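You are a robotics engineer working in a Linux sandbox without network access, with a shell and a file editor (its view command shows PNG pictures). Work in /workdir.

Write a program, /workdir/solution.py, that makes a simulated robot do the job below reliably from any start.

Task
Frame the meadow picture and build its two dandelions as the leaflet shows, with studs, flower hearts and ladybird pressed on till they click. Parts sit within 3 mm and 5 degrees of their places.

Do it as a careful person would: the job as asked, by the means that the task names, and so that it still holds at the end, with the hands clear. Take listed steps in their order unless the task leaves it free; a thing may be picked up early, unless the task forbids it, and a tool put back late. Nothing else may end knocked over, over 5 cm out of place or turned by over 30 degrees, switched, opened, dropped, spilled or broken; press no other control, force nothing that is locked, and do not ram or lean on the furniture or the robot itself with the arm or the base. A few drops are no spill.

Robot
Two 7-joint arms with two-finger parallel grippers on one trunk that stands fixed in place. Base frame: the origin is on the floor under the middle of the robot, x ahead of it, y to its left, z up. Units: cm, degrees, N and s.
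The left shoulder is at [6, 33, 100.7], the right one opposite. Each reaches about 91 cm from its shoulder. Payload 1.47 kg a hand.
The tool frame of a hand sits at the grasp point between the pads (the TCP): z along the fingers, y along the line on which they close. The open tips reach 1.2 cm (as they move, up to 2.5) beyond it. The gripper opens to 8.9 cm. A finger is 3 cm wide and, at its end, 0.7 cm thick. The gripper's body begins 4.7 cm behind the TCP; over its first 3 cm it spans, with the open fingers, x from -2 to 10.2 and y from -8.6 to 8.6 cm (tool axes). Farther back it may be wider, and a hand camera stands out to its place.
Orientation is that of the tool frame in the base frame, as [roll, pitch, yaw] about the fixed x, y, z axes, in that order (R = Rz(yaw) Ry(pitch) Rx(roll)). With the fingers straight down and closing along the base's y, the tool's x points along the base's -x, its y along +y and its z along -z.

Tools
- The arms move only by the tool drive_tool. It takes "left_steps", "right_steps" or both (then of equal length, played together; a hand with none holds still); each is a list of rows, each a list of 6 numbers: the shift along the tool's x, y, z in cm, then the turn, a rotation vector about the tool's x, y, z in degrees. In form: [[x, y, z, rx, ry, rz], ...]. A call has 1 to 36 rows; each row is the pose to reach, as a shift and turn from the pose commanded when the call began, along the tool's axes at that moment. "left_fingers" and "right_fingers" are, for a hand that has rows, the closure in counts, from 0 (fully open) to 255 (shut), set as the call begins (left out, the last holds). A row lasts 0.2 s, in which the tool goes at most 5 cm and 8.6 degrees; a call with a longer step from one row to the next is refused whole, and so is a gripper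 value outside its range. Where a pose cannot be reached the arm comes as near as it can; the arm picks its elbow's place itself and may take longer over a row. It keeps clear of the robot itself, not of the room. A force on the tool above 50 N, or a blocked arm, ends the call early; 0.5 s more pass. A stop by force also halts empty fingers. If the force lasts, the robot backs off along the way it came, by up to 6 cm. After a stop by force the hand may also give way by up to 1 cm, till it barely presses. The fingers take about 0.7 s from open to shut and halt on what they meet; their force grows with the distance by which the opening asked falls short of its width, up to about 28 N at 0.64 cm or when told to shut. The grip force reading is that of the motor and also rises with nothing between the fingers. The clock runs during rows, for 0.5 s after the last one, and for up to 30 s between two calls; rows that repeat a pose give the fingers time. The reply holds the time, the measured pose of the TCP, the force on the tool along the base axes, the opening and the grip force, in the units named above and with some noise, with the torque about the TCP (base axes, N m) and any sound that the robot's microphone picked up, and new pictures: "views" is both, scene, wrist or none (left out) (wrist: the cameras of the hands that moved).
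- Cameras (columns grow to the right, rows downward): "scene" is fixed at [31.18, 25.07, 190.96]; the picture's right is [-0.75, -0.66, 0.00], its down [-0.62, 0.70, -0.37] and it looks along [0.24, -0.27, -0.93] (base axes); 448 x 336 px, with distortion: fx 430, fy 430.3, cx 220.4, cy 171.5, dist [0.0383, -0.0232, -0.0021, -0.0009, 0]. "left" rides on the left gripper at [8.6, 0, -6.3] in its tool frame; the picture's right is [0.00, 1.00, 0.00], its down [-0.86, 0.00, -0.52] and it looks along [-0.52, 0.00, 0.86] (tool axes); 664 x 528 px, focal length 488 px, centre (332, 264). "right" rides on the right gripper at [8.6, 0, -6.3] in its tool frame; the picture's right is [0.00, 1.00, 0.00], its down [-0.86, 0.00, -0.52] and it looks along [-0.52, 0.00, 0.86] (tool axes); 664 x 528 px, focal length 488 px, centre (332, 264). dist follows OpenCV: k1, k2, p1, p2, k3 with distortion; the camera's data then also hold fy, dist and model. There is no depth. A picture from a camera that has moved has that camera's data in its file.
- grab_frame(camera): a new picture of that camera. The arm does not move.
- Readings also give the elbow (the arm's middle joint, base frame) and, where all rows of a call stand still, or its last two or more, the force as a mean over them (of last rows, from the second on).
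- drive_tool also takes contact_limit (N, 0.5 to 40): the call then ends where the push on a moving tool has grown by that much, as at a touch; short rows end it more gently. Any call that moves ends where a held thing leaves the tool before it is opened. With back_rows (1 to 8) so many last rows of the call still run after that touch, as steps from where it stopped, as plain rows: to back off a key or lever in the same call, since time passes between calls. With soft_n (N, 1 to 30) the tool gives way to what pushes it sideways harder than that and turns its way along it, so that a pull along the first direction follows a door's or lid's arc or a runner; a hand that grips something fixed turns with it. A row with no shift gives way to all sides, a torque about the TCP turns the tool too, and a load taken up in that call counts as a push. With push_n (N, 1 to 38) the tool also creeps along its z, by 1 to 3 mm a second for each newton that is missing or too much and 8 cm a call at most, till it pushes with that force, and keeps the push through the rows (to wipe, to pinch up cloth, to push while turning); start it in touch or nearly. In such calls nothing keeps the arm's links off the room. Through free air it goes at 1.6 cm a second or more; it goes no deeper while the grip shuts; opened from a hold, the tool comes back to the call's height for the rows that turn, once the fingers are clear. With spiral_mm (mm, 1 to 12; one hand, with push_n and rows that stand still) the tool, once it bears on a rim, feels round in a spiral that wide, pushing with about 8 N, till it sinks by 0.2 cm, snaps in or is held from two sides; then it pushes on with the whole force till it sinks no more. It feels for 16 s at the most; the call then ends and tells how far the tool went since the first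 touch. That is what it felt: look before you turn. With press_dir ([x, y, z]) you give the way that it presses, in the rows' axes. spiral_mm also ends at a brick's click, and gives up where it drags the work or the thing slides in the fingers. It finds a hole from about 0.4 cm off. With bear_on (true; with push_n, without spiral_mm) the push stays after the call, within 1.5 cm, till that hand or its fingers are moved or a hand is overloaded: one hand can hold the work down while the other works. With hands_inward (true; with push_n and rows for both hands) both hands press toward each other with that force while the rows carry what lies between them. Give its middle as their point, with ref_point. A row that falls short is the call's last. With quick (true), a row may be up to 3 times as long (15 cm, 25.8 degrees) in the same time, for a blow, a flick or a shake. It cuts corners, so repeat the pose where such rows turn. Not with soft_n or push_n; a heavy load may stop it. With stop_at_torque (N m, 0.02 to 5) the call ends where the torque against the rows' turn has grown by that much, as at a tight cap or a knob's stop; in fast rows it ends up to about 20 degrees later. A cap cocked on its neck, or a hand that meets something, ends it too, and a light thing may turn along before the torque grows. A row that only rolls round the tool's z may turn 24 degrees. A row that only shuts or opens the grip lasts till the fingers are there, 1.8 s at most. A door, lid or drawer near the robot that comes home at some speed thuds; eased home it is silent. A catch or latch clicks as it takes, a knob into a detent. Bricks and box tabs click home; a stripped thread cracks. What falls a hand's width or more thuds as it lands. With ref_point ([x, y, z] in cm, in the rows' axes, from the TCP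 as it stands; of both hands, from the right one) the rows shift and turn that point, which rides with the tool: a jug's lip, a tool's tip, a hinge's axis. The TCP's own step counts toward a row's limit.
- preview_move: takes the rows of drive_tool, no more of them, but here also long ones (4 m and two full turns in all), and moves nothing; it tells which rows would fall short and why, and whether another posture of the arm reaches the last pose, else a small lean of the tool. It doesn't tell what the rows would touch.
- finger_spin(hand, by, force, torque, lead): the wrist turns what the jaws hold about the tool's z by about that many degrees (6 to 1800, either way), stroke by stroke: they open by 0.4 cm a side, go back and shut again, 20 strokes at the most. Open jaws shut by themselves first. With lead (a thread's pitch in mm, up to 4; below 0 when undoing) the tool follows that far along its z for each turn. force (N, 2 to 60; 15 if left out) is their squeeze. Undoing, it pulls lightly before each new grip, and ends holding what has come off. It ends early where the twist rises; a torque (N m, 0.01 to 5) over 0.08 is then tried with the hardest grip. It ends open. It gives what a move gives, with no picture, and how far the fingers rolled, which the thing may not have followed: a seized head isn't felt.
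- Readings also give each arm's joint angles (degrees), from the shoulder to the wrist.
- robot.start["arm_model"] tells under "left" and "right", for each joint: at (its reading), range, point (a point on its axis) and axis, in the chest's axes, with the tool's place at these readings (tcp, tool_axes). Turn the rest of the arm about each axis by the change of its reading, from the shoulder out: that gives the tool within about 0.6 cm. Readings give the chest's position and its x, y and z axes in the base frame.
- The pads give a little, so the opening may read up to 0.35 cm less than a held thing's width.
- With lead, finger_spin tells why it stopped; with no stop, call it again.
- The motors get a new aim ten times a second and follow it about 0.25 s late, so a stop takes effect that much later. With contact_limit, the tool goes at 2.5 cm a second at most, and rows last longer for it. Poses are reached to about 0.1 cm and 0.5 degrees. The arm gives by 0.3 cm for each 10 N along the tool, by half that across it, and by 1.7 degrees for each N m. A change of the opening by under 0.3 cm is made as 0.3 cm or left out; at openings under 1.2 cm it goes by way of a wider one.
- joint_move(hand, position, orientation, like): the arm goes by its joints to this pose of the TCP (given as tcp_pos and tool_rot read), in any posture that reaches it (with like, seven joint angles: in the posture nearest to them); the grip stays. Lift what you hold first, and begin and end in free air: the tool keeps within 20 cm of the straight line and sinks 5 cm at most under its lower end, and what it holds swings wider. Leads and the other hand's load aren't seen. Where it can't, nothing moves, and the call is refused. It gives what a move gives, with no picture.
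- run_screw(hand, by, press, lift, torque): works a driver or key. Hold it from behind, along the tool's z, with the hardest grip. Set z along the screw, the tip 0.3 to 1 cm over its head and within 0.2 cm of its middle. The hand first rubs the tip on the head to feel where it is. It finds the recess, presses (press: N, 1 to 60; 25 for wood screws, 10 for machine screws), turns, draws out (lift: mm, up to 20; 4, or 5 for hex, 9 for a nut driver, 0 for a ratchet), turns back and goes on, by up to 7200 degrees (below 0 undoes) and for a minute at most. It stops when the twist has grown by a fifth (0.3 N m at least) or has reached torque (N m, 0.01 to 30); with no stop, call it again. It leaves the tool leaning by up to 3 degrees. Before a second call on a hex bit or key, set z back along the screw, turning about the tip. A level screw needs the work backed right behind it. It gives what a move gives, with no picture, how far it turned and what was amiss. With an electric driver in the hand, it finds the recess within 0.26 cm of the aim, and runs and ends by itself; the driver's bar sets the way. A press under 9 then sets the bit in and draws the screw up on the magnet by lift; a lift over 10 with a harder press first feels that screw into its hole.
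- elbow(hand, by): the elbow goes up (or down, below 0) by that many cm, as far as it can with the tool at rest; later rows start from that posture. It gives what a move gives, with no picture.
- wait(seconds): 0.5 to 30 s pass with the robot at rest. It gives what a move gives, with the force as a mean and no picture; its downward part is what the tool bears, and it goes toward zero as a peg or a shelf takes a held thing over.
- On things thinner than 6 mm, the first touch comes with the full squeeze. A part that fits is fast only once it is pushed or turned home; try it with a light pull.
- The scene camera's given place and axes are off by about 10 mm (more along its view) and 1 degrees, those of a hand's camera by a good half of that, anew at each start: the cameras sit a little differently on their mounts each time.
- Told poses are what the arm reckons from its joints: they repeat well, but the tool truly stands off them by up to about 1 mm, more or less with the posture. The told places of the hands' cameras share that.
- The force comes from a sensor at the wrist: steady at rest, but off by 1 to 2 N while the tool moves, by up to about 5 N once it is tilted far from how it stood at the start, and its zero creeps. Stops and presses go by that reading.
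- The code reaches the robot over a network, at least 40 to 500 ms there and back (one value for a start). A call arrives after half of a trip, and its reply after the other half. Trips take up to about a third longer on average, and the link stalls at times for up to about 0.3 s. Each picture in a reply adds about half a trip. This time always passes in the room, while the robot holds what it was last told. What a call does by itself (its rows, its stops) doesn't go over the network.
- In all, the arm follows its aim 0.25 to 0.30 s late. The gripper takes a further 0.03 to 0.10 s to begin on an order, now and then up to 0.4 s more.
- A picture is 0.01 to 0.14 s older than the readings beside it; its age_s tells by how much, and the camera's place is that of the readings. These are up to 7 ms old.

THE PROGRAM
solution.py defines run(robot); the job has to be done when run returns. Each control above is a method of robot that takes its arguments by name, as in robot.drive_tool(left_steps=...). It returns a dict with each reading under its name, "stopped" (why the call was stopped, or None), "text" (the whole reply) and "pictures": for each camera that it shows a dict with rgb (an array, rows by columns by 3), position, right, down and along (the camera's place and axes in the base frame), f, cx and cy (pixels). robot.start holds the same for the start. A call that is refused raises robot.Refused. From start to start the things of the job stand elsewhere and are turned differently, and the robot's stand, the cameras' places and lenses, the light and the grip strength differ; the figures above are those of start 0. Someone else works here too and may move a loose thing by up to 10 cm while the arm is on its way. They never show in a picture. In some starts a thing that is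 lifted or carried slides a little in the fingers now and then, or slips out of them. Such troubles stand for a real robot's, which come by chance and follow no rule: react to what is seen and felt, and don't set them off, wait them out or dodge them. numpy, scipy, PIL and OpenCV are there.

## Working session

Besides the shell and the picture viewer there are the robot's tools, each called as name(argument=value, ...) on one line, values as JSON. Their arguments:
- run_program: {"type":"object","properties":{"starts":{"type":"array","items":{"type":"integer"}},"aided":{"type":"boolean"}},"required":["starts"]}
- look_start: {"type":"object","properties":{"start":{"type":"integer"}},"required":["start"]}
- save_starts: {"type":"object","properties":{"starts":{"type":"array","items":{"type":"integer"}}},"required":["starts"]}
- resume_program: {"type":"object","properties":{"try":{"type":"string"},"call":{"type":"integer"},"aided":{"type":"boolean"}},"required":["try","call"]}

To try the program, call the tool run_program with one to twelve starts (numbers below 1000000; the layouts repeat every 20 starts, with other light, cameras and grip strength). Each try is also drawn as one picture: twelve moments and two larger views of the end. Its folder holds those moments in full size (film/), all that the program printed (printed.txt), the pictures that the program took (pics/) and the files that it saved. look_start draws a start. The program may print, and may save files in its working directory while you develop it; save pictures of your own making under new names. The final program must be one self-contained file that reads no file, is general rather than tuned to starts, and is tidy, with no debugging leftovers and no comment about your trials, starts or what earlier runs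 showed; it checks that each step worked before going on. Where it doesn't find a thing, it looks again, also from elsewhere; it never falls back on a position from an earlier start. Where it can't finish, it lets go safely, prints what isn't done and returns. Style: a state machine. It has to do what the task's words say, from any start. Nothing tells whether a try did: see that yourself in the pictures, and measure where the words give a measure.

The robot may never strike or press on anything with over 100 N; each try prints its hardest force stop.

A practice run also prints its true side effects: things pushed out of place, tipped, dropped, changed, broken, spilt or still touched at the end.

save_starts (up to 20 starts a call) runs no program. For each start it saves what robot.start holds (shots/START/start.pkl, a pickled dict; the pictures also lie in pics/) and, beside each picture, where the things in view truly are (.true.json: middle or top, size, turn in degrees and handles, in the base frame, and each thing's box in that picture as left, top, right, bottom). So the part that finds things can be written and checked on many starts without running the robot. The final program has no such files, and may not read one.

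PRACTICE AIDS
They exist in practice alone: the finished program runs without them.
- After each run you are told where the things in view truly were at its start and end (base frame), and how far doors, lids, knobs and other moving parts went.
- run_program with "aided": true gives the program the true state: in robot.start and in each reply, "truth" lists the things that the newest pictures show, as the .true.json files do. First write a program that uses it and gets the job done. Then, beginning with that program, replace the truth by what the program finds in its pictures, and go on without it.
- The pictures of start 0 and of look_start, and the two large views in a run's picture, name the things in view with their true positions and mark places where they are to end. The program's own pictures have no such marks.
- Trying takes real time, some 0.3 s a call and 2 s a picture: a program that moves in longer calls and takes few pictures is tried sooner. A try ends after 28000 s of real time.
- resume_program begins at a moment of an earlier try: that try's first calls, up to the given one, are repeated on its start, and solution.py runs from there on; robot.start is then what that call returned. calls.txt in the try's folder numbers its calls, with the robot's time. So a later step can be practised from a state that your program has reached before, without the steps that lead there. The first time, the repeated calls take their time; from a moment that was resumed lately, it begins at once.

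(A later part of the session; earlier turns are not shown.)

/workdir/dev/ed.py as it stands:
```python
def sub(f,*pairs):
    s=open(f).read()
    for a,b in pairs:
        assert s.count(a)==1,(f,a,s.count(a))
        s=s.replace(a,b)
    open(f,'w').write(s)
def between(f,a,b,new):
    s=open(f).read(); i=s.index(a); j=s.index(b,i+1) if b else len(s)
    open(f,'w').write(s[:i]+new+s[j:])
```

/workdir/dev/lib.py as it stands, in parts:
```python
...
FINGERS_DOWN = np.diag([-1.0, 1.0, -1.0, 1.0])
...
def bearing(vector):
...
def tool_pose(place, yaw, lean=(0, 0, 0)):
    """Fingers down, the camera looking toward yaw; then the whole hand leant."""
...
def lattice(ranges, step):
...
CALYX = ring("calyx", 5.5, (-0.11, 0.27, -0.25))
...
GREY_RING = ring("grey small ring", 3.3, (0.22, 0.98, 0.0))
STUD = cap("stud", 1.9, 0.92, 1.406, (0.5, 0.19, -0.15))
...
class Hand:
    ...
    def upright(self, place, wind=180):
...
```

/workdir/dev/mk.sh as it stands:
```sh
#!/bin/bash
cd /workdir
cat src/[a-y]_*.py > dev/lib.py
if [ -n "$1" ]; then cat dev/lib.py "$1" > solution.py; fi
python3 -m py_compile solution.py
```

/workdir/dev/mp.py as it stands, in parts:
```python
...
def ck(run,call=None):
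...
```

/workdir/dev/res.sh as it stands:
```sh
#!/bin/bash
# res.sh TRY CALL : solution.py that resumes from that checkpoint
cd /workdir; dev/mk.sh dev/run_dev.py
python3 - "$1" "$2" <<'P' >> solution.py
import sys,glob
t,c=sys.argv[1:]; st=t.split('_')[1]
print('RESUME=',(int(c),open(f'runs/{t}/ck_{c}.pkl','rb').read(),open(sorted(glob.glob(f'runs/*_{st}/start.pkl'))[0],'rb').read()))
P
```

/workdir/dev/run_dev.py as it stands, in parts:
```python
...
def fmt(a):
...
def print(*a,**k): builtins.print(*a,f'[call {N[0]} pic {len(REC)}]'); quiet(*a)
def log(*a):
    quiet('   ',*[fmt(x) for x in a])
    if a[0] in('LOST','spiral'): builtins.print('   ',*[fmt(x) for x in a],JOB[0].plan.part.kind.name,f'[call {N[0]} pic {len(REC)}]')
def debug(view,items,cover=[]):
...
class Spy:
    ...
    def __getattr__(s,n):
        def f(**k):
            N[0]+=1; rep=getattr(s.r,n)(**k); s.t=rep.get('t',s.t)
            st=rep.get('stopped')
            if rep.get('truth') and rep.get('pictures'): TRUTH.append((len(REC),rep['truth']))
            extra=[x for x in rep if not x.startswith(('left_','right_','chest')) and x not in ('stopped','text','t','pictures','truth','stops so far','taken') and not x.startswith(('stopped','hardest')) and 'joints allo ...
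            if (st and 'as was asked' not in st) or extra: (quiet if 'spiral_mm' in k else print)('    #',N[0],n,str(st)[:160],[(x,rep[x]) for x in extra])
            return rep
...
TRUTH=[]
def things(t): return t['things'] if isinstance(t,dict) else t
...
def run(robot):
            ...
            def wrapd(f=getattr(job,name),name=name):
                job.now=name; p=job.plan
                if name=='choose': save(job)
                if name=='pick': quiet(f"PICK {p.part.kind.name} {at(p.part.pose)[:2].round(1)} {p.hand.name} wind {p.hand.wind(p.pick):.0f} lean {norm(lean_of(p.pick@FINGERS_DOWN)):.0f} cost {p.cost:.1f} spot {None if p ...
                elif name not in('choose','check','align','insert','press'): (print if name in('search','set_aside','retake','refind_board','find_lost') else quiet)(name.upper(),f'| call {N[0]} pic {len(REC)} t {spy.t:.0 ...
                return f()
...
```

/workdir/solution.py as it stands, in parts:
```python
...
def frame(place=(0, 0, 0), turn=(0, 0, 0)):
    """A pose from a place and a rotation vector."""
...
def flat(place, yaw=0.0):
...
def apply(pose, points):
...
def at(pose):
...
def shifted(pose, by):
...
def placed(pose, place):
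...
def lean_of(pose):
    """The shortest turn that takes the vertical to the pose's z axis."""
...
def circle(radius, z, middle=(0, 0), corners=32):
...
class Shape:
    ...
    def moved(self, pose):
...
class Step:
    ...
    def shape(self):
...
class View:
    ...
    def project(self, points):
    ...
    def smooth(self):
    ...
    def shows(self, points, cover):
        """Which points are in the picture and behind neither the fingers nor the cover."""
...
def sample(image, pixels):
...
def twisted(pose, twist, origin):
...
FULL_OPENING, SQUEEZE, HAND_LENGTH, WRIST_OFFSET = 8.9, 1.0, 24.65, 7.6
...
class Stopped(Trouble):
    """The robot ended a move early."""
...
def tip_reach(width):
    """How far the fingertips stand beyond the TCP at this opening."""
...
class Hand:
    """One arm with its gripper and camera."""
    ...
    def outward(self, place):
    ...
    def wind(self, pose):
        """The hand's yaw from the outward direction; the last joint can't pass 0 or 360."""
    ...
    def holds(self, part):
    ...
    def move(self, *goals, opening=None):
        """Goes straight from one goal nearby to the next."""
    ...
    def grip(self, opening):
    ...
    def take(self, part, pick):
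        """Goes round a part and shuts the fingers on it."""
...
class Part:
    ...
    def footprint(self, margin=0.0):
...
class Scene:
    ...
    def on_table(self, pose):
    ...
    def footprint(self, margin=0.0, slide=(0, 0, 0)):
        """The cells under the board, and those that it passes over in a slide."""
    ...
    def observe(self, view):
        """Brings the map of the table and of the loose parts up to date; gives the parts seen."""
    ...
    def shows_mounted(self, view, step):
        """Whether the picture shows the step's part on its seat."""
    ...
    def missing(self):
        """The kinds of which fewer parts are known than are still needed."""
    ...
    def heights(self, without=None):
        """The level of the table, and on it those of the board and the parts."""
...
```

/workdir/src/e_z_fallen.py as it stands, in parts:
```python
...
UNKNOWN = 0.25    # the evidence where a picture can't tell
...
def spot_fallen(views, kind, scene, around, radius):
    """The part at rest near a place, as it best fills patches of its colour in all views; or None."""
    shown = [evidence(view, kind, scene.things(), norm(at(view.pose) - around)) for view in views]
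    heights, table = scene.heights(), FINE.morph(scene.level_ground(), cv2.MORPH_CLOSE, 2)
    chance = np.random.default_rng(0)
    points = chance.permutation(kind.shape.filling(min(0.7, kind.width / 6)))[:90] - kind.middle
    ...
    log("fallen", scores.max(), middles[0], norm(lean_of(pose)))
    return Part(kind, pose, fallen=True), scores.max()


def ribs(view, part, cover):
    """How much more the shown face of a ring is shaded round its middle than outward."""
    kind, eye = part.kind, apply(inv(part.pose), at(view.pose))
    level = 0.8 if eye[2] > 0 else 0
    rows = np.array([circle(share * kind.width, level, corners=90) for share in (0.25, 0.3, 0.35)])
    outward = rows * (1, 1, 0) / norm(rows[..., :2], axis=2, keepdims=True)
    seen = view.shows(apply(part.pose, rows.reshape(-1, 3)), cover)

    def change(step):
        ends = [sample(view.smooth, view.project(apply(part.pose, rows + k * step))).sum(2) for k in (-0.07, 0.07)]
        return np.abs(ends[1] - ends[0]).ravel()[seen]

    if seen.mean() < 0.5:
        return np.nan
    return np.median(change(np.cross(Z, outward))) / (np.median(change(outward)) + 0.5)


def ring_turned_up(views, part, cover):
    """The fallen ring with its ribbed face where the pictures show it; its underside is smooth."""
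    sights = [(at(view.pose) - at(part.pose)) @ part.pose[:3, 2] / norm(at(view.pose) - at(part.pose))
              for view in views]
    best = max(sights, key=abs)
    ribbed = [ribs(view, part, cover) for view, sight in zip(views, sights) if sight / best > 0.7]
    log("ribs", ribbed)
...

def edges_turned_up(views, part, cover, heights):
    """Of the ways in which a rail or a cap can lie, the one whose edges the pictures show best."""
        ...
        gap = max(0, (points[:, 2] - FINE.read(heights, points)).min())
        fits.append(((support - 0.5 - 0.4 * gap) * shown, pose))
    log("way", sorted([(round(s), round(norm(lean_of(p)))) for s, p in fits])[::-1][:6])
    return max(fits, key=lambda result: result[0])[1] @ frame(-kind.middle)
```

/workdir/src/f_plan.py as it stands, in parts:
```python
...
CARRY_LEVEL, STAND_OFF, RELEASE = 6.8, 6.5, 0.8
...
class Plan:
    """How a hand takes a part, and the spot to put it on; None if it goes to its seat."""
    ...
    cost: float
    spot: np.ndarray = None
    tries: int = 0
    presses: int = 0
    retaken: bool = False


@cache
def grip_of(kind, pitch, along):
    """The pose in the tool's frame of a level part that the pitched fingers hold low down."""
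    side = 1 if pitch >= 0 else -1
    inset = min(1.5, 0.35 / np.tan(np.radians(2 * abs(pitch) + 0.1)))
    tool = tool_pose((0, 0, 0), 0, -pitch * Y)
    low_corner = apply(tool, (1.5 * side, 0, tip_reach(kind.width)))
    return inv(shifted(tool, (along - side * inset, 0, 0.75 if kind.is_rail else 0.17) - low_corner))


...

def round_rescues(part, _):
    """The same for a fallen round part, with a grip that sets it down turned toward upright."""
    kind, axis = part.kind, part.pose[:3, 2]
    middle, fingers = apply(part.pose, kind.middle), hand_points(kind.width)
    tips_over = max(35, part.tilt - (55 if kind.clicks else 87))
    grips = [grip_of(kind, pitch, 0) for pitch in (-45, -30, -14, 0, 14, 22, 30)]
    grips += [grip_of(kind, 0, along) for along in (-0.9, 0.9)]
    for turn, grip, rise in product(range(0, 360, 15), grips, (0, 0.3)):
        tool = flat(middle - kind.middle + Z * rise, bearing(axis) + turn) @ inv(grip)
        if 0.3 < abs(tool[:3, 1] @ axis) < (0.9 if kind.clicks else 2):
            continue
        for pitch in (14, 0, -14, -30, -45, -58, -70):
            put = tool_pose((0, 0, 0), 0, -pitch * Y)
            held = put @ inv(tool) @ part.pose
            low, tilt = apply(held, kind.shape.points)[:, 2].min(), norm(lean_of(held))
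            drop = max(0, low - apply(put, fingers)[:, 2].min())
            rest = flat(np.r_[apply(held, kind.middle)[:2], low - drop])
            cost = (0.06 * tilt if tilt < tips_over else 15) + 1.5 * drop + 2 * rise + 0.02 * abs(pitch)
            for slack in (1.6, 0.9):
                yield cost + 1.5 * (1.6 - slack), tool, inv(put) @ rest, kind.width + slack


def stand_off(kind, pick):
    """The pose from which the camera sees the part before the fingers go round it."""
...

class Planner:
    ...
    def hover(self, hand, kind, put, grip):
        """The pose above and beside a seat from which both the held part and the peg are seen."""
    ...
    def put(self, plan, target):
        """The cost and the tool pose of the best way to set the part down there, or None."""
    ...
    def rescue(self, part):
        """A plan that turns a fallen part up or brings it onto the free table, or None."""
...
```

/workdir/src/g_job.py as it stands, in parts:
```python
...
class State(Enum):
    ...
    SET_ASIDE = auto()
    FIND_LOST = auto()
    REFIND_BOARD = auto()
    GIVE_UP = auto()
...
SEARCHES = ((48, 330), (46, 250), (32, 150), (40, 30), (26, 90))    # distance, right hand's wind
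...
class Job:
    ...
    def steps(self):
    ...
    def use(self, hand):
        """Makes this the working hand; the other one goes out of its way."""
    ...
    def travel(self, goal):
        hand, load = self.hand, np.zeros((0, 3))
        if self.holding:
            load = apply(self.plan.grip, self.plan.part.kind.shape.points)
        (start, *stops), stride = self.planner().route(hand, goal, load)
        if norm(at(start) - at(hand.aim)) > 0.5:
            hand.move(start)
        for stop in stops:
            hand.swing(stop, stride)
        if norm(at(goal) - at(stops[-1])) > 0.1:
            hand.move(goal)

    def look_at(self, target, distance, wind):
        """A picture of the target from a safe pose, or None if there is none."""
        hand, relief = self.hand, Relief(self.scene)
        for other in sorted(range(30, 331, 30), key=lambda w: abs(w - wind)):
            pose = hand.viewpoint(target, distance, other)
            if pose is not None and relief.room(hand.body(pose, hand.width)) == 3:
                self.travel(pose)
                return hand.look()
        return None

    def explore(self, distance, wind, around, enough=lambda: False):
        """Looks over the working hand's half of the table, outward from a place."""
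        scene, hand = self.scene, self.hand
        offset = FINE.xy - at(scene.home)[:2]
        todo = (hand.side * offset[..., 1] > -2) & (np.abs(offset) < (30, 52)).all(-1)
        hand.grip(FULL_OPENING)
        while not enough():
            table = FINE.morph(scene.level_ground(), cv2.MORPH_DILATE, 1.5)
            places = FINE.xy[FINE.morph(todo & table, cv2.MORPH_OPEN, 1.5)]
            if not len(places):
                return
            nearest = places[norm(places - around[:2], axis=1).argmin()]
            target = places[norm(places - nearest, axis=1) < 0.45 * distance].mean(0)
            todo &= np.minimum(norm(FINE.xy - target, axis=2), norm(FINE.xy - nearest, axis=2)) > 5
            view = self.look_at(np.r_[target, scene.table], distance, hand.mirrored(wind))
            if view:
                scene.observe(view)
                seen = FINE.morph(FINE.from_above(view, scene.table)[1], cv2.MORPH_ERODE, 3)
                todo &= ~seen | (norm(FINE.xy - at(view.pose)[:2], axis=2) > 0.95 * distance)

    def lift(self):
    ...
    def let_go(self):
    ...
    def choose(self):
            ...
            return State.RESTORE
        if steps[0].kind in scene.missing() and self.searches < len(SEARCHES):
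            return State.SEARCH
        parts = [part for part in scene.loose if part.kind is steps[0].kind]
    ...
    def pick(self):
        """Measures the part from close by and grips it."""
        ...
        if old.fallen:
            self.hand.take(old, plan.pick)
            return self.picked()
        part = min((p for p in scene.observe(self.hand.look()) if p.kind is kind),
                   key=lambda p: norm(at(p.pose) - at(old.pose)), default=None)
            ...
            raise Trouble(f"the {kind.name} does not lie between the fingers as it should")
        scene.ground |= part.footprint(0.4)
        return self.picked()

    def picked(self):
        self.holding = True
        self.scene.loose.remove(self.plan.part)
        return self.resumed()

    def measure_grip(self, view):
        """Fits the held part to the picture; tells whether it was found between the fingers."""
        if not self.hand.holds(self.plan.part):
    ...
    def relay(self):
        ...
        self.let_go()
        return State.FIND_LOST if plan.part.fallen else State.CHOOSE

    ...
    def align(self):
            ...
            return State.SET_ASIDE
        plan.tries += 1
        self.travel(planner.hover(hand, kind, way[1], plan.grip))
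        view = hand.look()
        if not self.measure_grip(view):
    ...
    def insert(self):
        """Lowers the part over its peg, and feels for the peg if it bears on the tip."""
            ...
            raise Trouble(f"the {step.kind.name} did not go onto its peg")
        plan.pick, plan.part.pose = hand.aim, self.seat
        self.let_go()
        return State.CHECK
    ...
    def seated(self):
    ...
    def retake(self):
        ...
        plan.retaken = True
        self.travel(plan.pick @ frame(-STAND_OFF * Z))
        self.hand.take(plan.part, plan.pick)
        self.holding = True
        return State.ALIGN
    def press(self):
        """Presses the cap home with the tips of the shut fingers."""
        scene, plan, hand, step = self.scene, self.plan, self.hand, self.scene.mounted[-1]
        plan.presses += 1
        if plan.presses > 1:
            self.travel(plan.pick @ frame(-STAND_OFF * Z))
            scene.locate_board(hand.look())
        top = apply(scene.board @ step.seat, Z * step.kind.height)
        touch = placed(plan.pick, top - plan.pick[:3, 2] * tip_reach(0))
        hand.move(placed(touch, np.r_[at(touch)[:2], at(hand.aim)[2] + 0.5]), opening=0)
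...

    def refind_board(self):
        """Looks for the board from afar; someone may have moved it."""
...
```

```bash
cd /workdir; python3 - <<'P'
import sys; sys.path.insert(0,'dev')
from ed import *
between('src/e_z_fallen.py',"def ribs(view","def edges_turned_up",'''def ribs(view, part, cover):
    """How strongly the face of a ring that the camera sees is ribbed."""
    kind, eye = part.kind, apply(inv(part.pose), at(view.pose))
    points = apply(part.pose, circle(0.3 * kind.width, 0.8 * (eye[2] > 0), corners=180))
    shade = np.log(sample(view.smooth, view.project(points[None]))[0].sum(1) + 24)
    ripple = np.abs(shade - gaussian_filter1d(shade, 3, mode="wrap"))
    seen = view.shows(points, cover)
    return np.median(ripple[seen]) if seen.mean() > 0.5 else np.nan


def ring_as_it_lies(views, part, cover):
    """The fallen ring's pose with its ribbed face where the pictures show it; its underside is smooth."""
    rays = np.array([at(view.pose) - at(part.pose) for view in views])
    sights = rays @ part.pose[:3, 2] / norm(rays, axis=1)
    best = max(sights, key=abs)
    ribbed = [ribs(view, part, cover) for view, sight in zip(views, sights) if sight / best > 0.7]
    log("ribs", np.array(ribbed) * 100)
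    if (np.fmax.reduce(ribbed) < 0.008) == (best < 0):
        return part.pose
    return part.pose @ frame(part.kind.middle, X * 180) @ frame(-part.kind.middle)


''')
sub('src/e_z_fallen.py',("def edges_turned_up(views, part, cover, heights):","def solid_as_it_lies(views, part, cover, heights):"),
("fits.append(((support - 0.5 - 0.4 * gap) * shown, pose))","fits.append(((support - 0.5 - 0.4 * gap) * shown, support, pose))"),
("""    log("way", sorted([(round(s), round(norm(lean_of(p)))) for s, p in fits])[::-1][:6])
    return max(fits, key=lambda result: result[0])[1] @ frame(-kind.middle)
""",'''    log("way", sorted([(round(s), u, round(norm(lean_of(p)))) for s, u, p in fits])[::-1][:4])
    _, support, pose = max(fits, key=lambda result: result[0])
    return pose @ frame(-kind.middle) if support > 0.55 else None


def measure_fallen(views, rough, scene):
    """The part as it lies, from close pictures; None if they don't show it."""
    kind, cover = rough.kind, scene.things()
    part = spot_fallen(views, kind, scene, apply(rough.pose, kind.middle), 3)
    if part is None:
        return None
    if kind.shape.solids:
        pose = solid_as_it_lies(views, part, cover, scene.heights())
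    else:
        pose = ring_as_it_lies(views, part, cover)
    if pose is None:
        return None
    if norm(lean_of(pose)) < (5 if kind.is_rail else 14) and at(pose)[2] < scene.table + 0.6:
        return Part(kind, scene.on_table(pose), Counter({kind: 1}))
    return Part(kind, pose, fallen=True)
'''),
("    return Part(kind, pose, fallen=True), scores.max()","    return Part(kind, pose, fallen=True) if scores.max() > UNKNOWN + 0.05 else None"))
sub('src/f_plan.py',("    spot: np.ndarray = None\n","    spot: np.ndarray = None\n    put: np.ndarray = None    # the tool's pose at the seat\n"),
("product(range(0, 360, 15), grips, (0, 0.3))","product(range(0, 360, 15), grips, (-0.25, 0, 0.25))"),
("+ 2 * rise + 0.02 * abs(pitch)","+ 2 * rise + 0.5 + 0.02 * abs(pitch)"))
sub('src/g_job.py',("    FIND_LOST = auto()\n","    FIND_MOVED = auto()\n    FIND_FALLEN = auto()\n"),
("""        if steps[0].kind in scene.missing() and self.searches < len(SEARCHES):
""","""        for part in scene.loose:
            if part.fallen:
                self.plan = planner.rescue(part) or Plan(self.hand, part, self.hand.aim, None, 0, 0)
                return State.PICK if self.plan.opening else State.FIND_FALLEN
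        if steps[0].kind in scene.missing() and self.searches < len(SEARCHES):
"""),
("""            self.hand.take(old, plan.pick)
            return self.picked()
""","""            scene.loose.remove(old)
            self.hand.take(old, plan.pick)
            return self.picked()
"""),
("""        scene.ground |= part.footprint(0.4)
        return self.picked()

    def picked(self):
        self.holding = True
        self.scene.loose.remove(self.plan.part)
        return self.resumed()
""","""        scene.ground |= part.footprint(0.4)
        scene.loose.remove(part)
        return self.picked()

    def picked(self):
        self.holding = True
        if self.plan.spot is not None:
            return State.RELAY
        return State.HAND_OVER if self.plan.part.fallen else State.ALIGN
"""),
("State.FIND_LOST if plan.part.fallen","State.FIND_FALLEN if plan.part.fallen"),
("""        plan.tries += 1
        self.travel(planner.hover(hand, kind, way[1], plan.grip))
""","""        plan.tries, plan.put = plan.tries + 1, way[1]
        self.travel(planner.hover(hand, kind, plan.put, plan.grip))
"""),
("        plan.pick, plan.part.pose = hand.aim, self.seat\n","        plan.put, plan.part.pose = hand.aim, self.seat\n"),
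("""        self.travel(plan.pick @ frame(-STAND_OFF * Z))
        self.hand.take(plan.part, plan.pick)
""","""        self.travel(plan.put @ frame(-STAND_OFF * Z))
        self.hand.take(plan.part, plan.put)
"""),
("""        scene, plan, hand, step = self.scene, self.plan, self.hand, self.scene.mounted[-1]
        plan.presses += 1
        if plan.presses > 1:
            self.travel(plan.pick @ frame(-STAND_OFF * Z))
""","""        scene, plan, hand, step = self.scene, self.plan, self.plan.hand, self.scene.mounted[-1]
        plan.presses += 1
        if plan.presses > 1 or plan.part.fallen:
            self.use(hand)
            self.travel(plan.put @ frame(-STAND_OFF * Z))
"""),
("touch = placed(plan.pick, top - plan.pick[:3, 2] * tip_reach(0))","touch = placed(plan.put, top - plan.put[:3, 2] * tip_reach(0))"))
between('src/g_job.py',"        if self.holding:\n            plan.part.pose = placed","    def refind_board(self):",'''        if self.holding:
            plan.part.pose = placed(plan.part.pose, at(hand.pose @ plan.grip))
            plan.part.fallen |= not hand.holds(plan.part)
        if self.holding and hand.holds(plan.part):
            self.lift()
        else:
            self.let_go()
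        return State.REFIND_BOARD if isinstance(self.trouble, BoardMoved) else self.resumed()

    def resumed(self):
        plan = self.plan
        if self.holding:
            return self.picked() if plan.spot is None else State.SET_ASIDE
        if plan and plan.part.kind in self.scene.missing():
            return State.FIND_FALLEN if plan.part.fallen else State.FIND_MOVED
        return State.PRESS if self.unpressed else State.CHOOSE

    def set_aside(self):
        """Finds a new spot for the held part, so that it can be taken anew."""
        plan, planner = self.plan, self.planner()
        spots = (spot for spot in planner.spots(plan.part)
                 if plan.spot is None or norm(at(spot) - at(plan.spot)) > 4)
        plan.spot = next((spot for spot in spots if planner.put(plan, spot)), None)
        return State.GIVE_UP if plan.spot is None else State.RELAY

    def views_of(self, place, distance, winds):
        """Pictures of a place from several sides, one after the other."""
        if self.hand.side * place[1] < -12:
            self.use(next(hand for hand in self.hands if hand is not self.hand))
        self.hand.grip(FULL_OPENING)
        winds = sorted(winds, reverse=bool(self.hand.wind(self.hand.pose) > 180))
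        return filter(None, (self.look_at(place, distance, wind) for wind in winds))

    def find_moved(self):
        """Looks round the place from which a part was moved."""
        scene, part = self.scene, self.plan.part
        for view in self.views_of(at(part.pose), part.kind.length + 30, (90, 180, 270)):
            scene.observe(view)
            if part.kind not in scene.missing():
                return State.CHOOSE
        return State.FIND_FALLEN

    def find_fallen(self):
        """Looks for a part that has slipped out, first from afar, then closely how it lies."""
        scene, lost, step = self.scene, self.plan.part, self.steps[0]
        log("LOST", at(lost.pose))
        scene.loose = [part for part in scene.loose if part is not lost]
        places = [at(scene.on_table(lost.pose))] + [at(scene.home) + (-5, y, 0) for y in (0, 25, -25, 45)]
        for distance, place in zip((lost.kind.length + 30, 48, 48, 48, 48), places):
            views = list(self.views_of(place, distance, (100, 260)))
            part = views and spot_fallen(views, lost.kind, scene, place, 0.6 * distance)
            if part:
                turn = 15 * (self.effort % 3 - 1)
                views = list(self.views_of(apply(part.pose, lost.kind.middle), lost.kind.length + 19,
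                                           (60 + turn, 180 + turn, 300 + turn)))
                part = views and measure_fallen(views, part, scene)
            if part and (norm(at(part.pose) - apply(scene.board, at(step.seat))) > 0.6 or part.tilt > 15):
                log("FOUND", apply(part.pose, part.kind.middle), part.tilt, part.fallen)
                scene.loose.append(part)
                return State.CHOOSE
            if self.plan.put is not None and any(scene.shows_mounted(view, step) for view in views):
                return self.seated()
            if part:
                scene.loose.append(part)
                return State.CHOOSE
        return State.SEARCH

''')
sub('dev/run_dev.py',("if a[0] in('LOST','spiral')","if a[0]=='FOUND' and TRUTH: a=a+(str([(t['name'],t['centre'],t['tilt']) for t in things(TRUTH[-1][1]) if norm(t['centre']-a[1])<2.5]),)\n    if a[0] in('LOST','FOUND','spiral')"),("'refind_board','find_lost')","'refind_board','hand_over')"))
P
cat > dev/slip.py <<'P'

_rng=np.random.default_rng(SEED); _done=set(); _swing=Hand.swing
def swing(hand,goal,stride=25):
    job=JOB[0]
    if job.holding and job.now=='align' and job.steps[0] not in _done and WANT(job.steps[0].kind):
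        _done.add(job.steps[0]); ps=hand.between(hand.aim,goal,1,5); p=ps[int(len(ps)*_rng.uniform(*SPAN))]
        _swing(hand,p,stride)
        if not job.plan.part.kind.is_rail:
            hand.move(shifted(hand.aim,Z*2),twisted(hand.aim,np.r_[0,0,2,flat((0,0,0),hand.outward(at(p))+_rng.uniform(-50,50))[:3,1]*-_rng.uniform(*LEAN)],at(hand.aim)))
        else: hand.move(twisted(hand.aim,np.r_[0,0,4,(hand.aim@job.plan.grip)[:3,0]*_rng.uniform(-1,1)*LEAN[1]],at(hand.aim)))
        hand.grip(hand.width+2.5); raise Stopped('test drop of '+job.plan.part.kind.name)
    _swing(hand,goal,stride)
Hand.swing=swing
P
dev/res.sh 023_start14 177; echo "SEED=1; WANT=lambda k:True; SPAN=(.2,.99); LEAN=(15,45)" >> solution.py; cat dev/slip.py >> solution.py; python3 -m py_compile solution.py
```

```text
(no output)
```

resume_program(try="023_start14", call=177, aided=true)

```text
start 14: the program ran to its end; ended at 1565 s after 475 calls; force stops 0; side effects: none; picture: runs/030_start14/film.png
truly, at the start (base frame, cm): long frame rail middle [42.4, 3.6, 74.9], turned -92.0 degrees; short frame rail middle [61.5, -16.2, 74.9], turned -4.0 degrees; long frame rail middle [48.4, -0.7, 74.9], turned -89.0 degrees; short frame rail middle [60.4, -28.0, 74.9], turned 4.0 degrees; calyx middle [44.3, 27.5, 74.4], turned -14.0 degrees; wide petal ring middle [69.5, 24.6, 74.4], turned -120.0 degrees; small petal ring middle [85.5, 27.0, 74.4], turned -160.0 degrees; calyx middle [62.0, 38.5, 74.4], turned 49.0 degrees; wide petal ring middle [43.2, 38.6, 74.4], turned 132.0 degrees; small petal ring middle [77.1, 31.8, 74.4], turned 149.0 degrees; corner stud middle [37.5, -7.5, 74.7], turned -150.0 degrees; corner stud middle [39.7, -19.9, 74.7], turned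 58.0 degrees; corner stud middle [42.1, -39.5, 74.7], turned 74.0 degrees; corner stud middle [41.2, -15.8, 74.7], turned 153.0 degrees; flower heart middle [60.1, 21.4, 74.7], turned 143.0 degrees; flower heart middle [35.6, 23.8, 74.7], turned 165.0 degrees
truly, at the end (base frame, cm): long frame rail middle [70.4, 1.6, 76.1], turned -90.0 degrees; short frame rail middle [61.7, -10.2, 76.1], turned 0.0 degrees; long frame rail middle [53.0, 1.6, 76.1], turned -90.0 degrees; short frame rail middle [61.7, 13.3, 76.1], turned -180.0 degrees; calyx middle [44.3, 27.5, 74.4], turned -14.0 degrees; wide petal ring middle [69.5, 24.6, 74.4], turned -120.0 degrees; small petal ring middle [85.5, 27.0, 74.4], turned -160.0 degrees; calyx middle [62.0, 38.5, 74.4], turned 49.0 degrees; wide petal ring middle [43.2, 38.6, 74.4], turned 132.0 degrees; small petal ring middle [77.1, 31.8, 74.4], turned 149.0 degrees; corner stud middle [37.5, -7.5, 74.7], turned -150.0 degrees; corner stud middle [39.7, -19.9, 74.7], turned 58.0 degrees; corner stud middle [42.1, -39.5, 74.7], turned 74.0 degrees; corner stud middle [43.5, -12.3, 74.7], turned -26.0 degrees; flower heart middle [60.1, 21.4, 74.7], turned 143.0 degrees; flower heart middle [35.6, 23.8, 74.7], turned 165.0 degrees
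ND [43.56, -14.77, 74.88] 133.37 True [('corner stud', [43.5, -14.8, 74.8], 133)] stud [call 339 pic 27]
    LOST [44.01, -12.95, 74.02] stud [call 354 pic 27]
    FOUND [45.29, -14.33, 74.83] 178.88 True [('corner stud', [45.3, -14.3, 74.7], 180)] stud [call 369 pic 32]
    LOST [43.99, -12.99, 74.02] stud [call 384 pic 32]
    FOUND [44.58, -14.01, 74.83] 179.45 True [('corner stud', [44.6, -14.0, 74.7], 180)] stud [call 399 pic 37]
    LOST [44.01, -13.01, 74.02] stud [call 418 pic 37]
    FOUND [43.39, -12.3, 74.82] 179.23 True [('corner stud', [43.4, -12.3, 74.7], 180)] stud [call 436 pic 42]
    LOST [44.04, -12.99, 74.02] stud [call 455 pic 42]
    FOUND [43.5, -12.19, 74.86] 179.55 True [('corner stud', [43.5, -12.2, 74.7], 180)] stud [call 473 pic 47]
    LOST [44.02, -13.02, 74.02] stud [call 492 pic 47]
    FOUND [43.32, -12.35, 74.81] 179.77 True [('corner stud', [43.3, -12.4, 74.7], 180)] stud [call 510 pic 52]
    LOST [44.02, -12.98, 74.02] stud [call 529 pic 52]
    FOUND [43.43, -12.27, 74.82] 179.68 True [('corner stud', [43.4, -12.3, 74.7], 180)] stud [call 547 pic 57]
    LOST [43.97, -13.07, 74.02] stud [call 566 pic 57]
    FOUND [43.42, -12.24, 74.83] 179.62 True [('corner stud', [43.4, -12.3, 74.7], 180)] stud [call 584 pic 62]
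    LOST [44.02, -13.03, 74.02] stud [call 603 pic 62]
    FOUND [43.44, -12.23, 74.82] 179.39 True [('corner stud', [43.5, -12.2, 74.7], 180)] stud [call 621 pic 67]
RELAY: it found no way there; nothing moved [call 636 pic 67]
SET_ASIDE | call 637 pic 67 t 1542  [call 637 pic 67]
RELAY: it found no way there; nothing moved [call 638 pic 67]
SET_ASIDE | call 639 pic 67 t 1543  [call 639 pic 67]
RELAY: it found no way there; nothing moved [call 640 pic 67]
SET_ASIDE | call 641 pic 67 t 1545  [call 641 pic 67]
RELAY: it found no way there; nothing moved [call 642 pic 67]
SET_ASIDE | call 643 pic 67 t 1547  [call 643 pic 67]
RELAY: it found no way there; nothing moved [call 644 pic 67]
SET_ASIDE | call 644 pic 67 t 1547  [call 644 pic 67]
Not done: stud (near right corner), stud (far right corner), stud (near left corner), stud (far left corner), calyx (left flower), calyx (right flower), yellow wide ring (left flower), white wide ring (right flower), orange small ring (left flower), grey small ring (right flower), yellow heart (left flower), brown heart (right flower), ladybird (meadow) [call 652 pic 67]
VERDICT FAIL unfinished [call 652 pic 67]
END calls 652 pics 67 t 1564.9 real 398 MB 395 [call 652 pic 67]
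```

```bash
cd /workdir; python3 - <<'P'
import sys; sys.path.insert(0,'dev')
from ed import *
between('src/f_plan.py',"def round_rescues(part, _):","def stand_off",'''def round_rescues(part, _):
    """The same for a fallen round part, with a grip that sets it down turned toward upright."""
    kind, axis = part.kind, part.pose[:3, 2]
    pinch, tip = apply(part.pose, Z * (0.5 if kind.clicks else 0.35)), tip_reach(kind.width)
    tips = lattice(((-1.5, 1.5), (0, 0), (tip, tip)), 3)
    for turn, pitch, along, depth in product(range(0, 360, 15), (-45, -30, -14, 0, 14, 22, 30),
                                             (-0.9, -0.45, 0, 0.45, 0.9), (0.1, 0.25, 0.5)):
        tool = flat(pinch, bearing(axis) + turn) @ pitched(pitch) @ frame((along, 0, depth - tip))
        if 0.3 < abs(tool[:3, 1] @ axis) < (0.9 if kind.clicks else 2):
            continue
        for put in map(pitched, (14, 0, -14, -30, -45, -58, -70)):
            held = put @ inv(tool) @ part.pose
            low, tilt = apply(held, kind.shape.points)[:, 2].min(), np.degrees(np.arccos(held[2, 2].clip(-1, 1)))
            drop = max(0, low - apply(put, tips)[:, 2].min() + 0.1)
            rest = flat(np.r_[apply(held, kind.middle)[:2], low - drop])
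            cost = 0.06 * tilt if tilt < max(35, min(95, part.tilt - 30)) else 15
            cost += 2.5 * drop + 2 * (0.5 - depth) + 1 + put[2, 2]
            yield cost, tool, inv(put) @ rest, kind.width + 1.3


''')
sub('src/f_plan.py',("""@cache
def grip_of(""","""@cache
def pitched(pitch):
    \"\"\"The hand's turn with its camera's side lowered by the pitch.\"\"\"
    return tool_pose((0, 0, 0), 0, -pitch * Y)


@cache
def grip_of("""),("    tool = tool_pose((0, 0, 0), 0, -pitch * Y)\n    low_corner","    tool = pitched(pitch)\n    low_corner"))
sub('dev/run_dev.py',("            N[0]+=1; rep=getattr(s.r,n)(**k); s.t=rep.get('t',s.t)\n","""            try: rep=getattr(s.r,n)(**k)
            except s.Refused:
                if n=='joint_move': h=[h for h in JOB[0].hands if h.name==k['hand']][0]; print('refused',h.name,fmt(at(h.pose)),fmt(h.pose[:3,2]),h.joints.round(),'->',fmt(k['position']),np.round(k['like']))
                raise
            N[0]+=1; s.t=rep.get('t',s.t)
"""))
P
dev/mk.sh dev/run_dev.py; head -c 1500 runs/030_start14/printed.txt; grep -n "PICK\|RELAY" runs/030_start14/log.txt | tail -8; cat > dev/t33.py <<'P'
from mp import *
job=ck('030_start14',623); sc=job.scene
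old=sc.loose[-1]
for kind in (STUD,GREY_RING,CALYX):
  for tilt,yaw in ((180,0),(135,0),(90,0),(90,90),(90,180),(90,270),(28,40)):
    pose=flat((44,-13,0),yaw)@frame(turn=X*tilt); pose=shifted(pose,Z*(sc.table-apply(pose,kind.shape.points)[:,2].min()))
    part=sc.loose[-1]=Part(kind,pose,fallen=True); t=time.time(); pl=job.planner(); p=pl.rescue(part)
    if not p: print(kind.name,tilt,yaw,'none'); continue
    put=pl.put(p,p.spot)[1]; held=put@inv(p.pick)@pose
    print(kind.name,tilt,yaw,p.hand.name,'cost %.1f pick lean %.0f wind %.0f put lean %.0f end tilt %.0f drop %.2f'%(p.cost,norm(lean_of(p.pick@FINGERS_DOWN)),p.hand.wind(p.pick),norm(lean_of(put@FINGERS_DOWN)),norm(lean_of(held)),apply(held,kind.shape.points)[:,2].min()-sc.table),at(p.spot)[:2],'%.1fs'%(time.time()-t))
P
python3 dev/t33.py
```

```text
    # 187 drive_tool stopped in row 4 (right hand): the held thing left the tool; the commanded pose is now the measured one [] [call 187 pic 2]
ALIGN: stopped in row 4 (right hand): the held thing left the tool; the commanded pose is now the measured one [call 187 pic 2]
    LOST [41.25, -15.75, 80.82] stud [call 189 pic 2]
    FOUND [42.42, -16.06, 74.82] 179.13 True [('corner stud', [42.4, -16.1, 74.7], 180)] stud [call 201 pic 7]
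    LOST [41.98, -13.04, 74.02] stud [call 220 pic 7]
    FOUND [41.61, -12.13, 74.81] 179.55 True [('corner stud', [41.6, -12.1, 74.7], 180)] stud [call 238 pic 12]
    LOST [42.0, -12.97, 74.02] stud [call 257 pic 12]
    FOUND [41.58, -12.19, 74.81] 177.97 True [('corner stud', [41.6, -12.2, 74.7], 180)] stud [call 275 pic 17]
    # 289 drive_tool stopped in row 4 (left hand): the held thing left the tool; the commanded pose is now the measured one [] [call 289 pic 17]
RELAY: stopped in row 4 (left hand): the held thing left the tool; the commanded pose is now the measured one [call 289 pic 17]
    LOST [42.52, -12.21, 81.62] stud [call 291 pic 17]
    FOUND [39.97, -11.81, 74.87] 132.82 True [('corner stud', [40.0, -11.8, 74.8], 133)] stud [call 309 pic 22]
    LOST [41.97, -13.0, 74.02] stud [call 324 pic 22]
    FOUND [43.56, -14.77, 74.88] 133.37 True [('corner stud', [43.5, -14.8, 74.8], 133)] stud [call 339 pic 27]
    LOST [44.01, -12.95, 74.02] stud [call 354 pic 27]
    FOUND [45.29, -14.33, 74.83] 178.88 True [('corner stud', [45.3, 132:RELAY: it found no way there; nothing moved
135:RELAY | call 639 pic 67 t 1543 
136:RELAY: it found no way there; nothing moved
139:RELAY | call 641 pic 67 t 1545 
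140:RELAY: it found no way there; nothing moved
143:RELAY | call 643 pic 67 t 1547 
144:RELAY: it found no way there; nothing moved
147:RELAY | call 644 pic 67 t 1547 Traceback (most recent call last):
  File "/workdir/dev/t33.py", line 2, in <module>
    job=ck('030_start14',623); sc=job.scene
  File "/workdir/dev/mp.py", line 9, in ck
    d=load(f); rb=FR(run); job=Job(rb)
  File "/workdir/dev/m.py", line 2, in load
    def load(f): return pickle.load(open(f,'rb'))
                                    ~~~~^^^^^^^^
FileNotFoundError: [Errno 2] No such file or directory: 'runs/030_start14/ck_623.pkl'
```

```bash
cd /workdir && ls && wc -l src/*.py && ls dev && ls -d 0* 2>/dev/null | tail -20; ls runs 2>/dev/null | tail
```

```text
__pycache__
dev
pics
runs
shots
solution.py
src
src_old1
src_old2
src_old3
src_old4
start0
v
   172 src/a_geometry.py
   137 src/b_kit.py
   388 src/c_view.py
   254 src/d_hand.py
   273 src/e_scene.py
   106 src/e_z_fallen.py
   272 src/f_plan.py
   565 src/g_job.py
     4 src/h_dev.py
  2171 total
b1.py
base.py
core0.py
crop.py
drop.py
ed.py
fitgeo.py
geo.pkl
geo.py
jm.py
lay.py
ld.py
lib.py
m.py
mk.sh
model_run.py
mp.py
res.sh
resume_part.py
run_dev.py
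runs
sh.py
sh1.py
shots
slip.py
survey_run.py
t1.py
t10.py
t11.py
t12.py
t13.py
t14.py
t15.py
t16.py
t17.py
t18.py
t19.py
t2.py
t20.py
t21.py
t22.py
t23.py
t24.py
t25.py
t3.py
t30.py
t31.py
t32.py
t33.py
t4.py
t5.py
t6.py
t7.py
t8.py
t9.py
touch.py
tri.py
turn.py
v
x1.py
025_start16
025_start17
025_start18
025_start19
025_start3
026_start12
027_start14
028_start15
029_start15
030_start14
```

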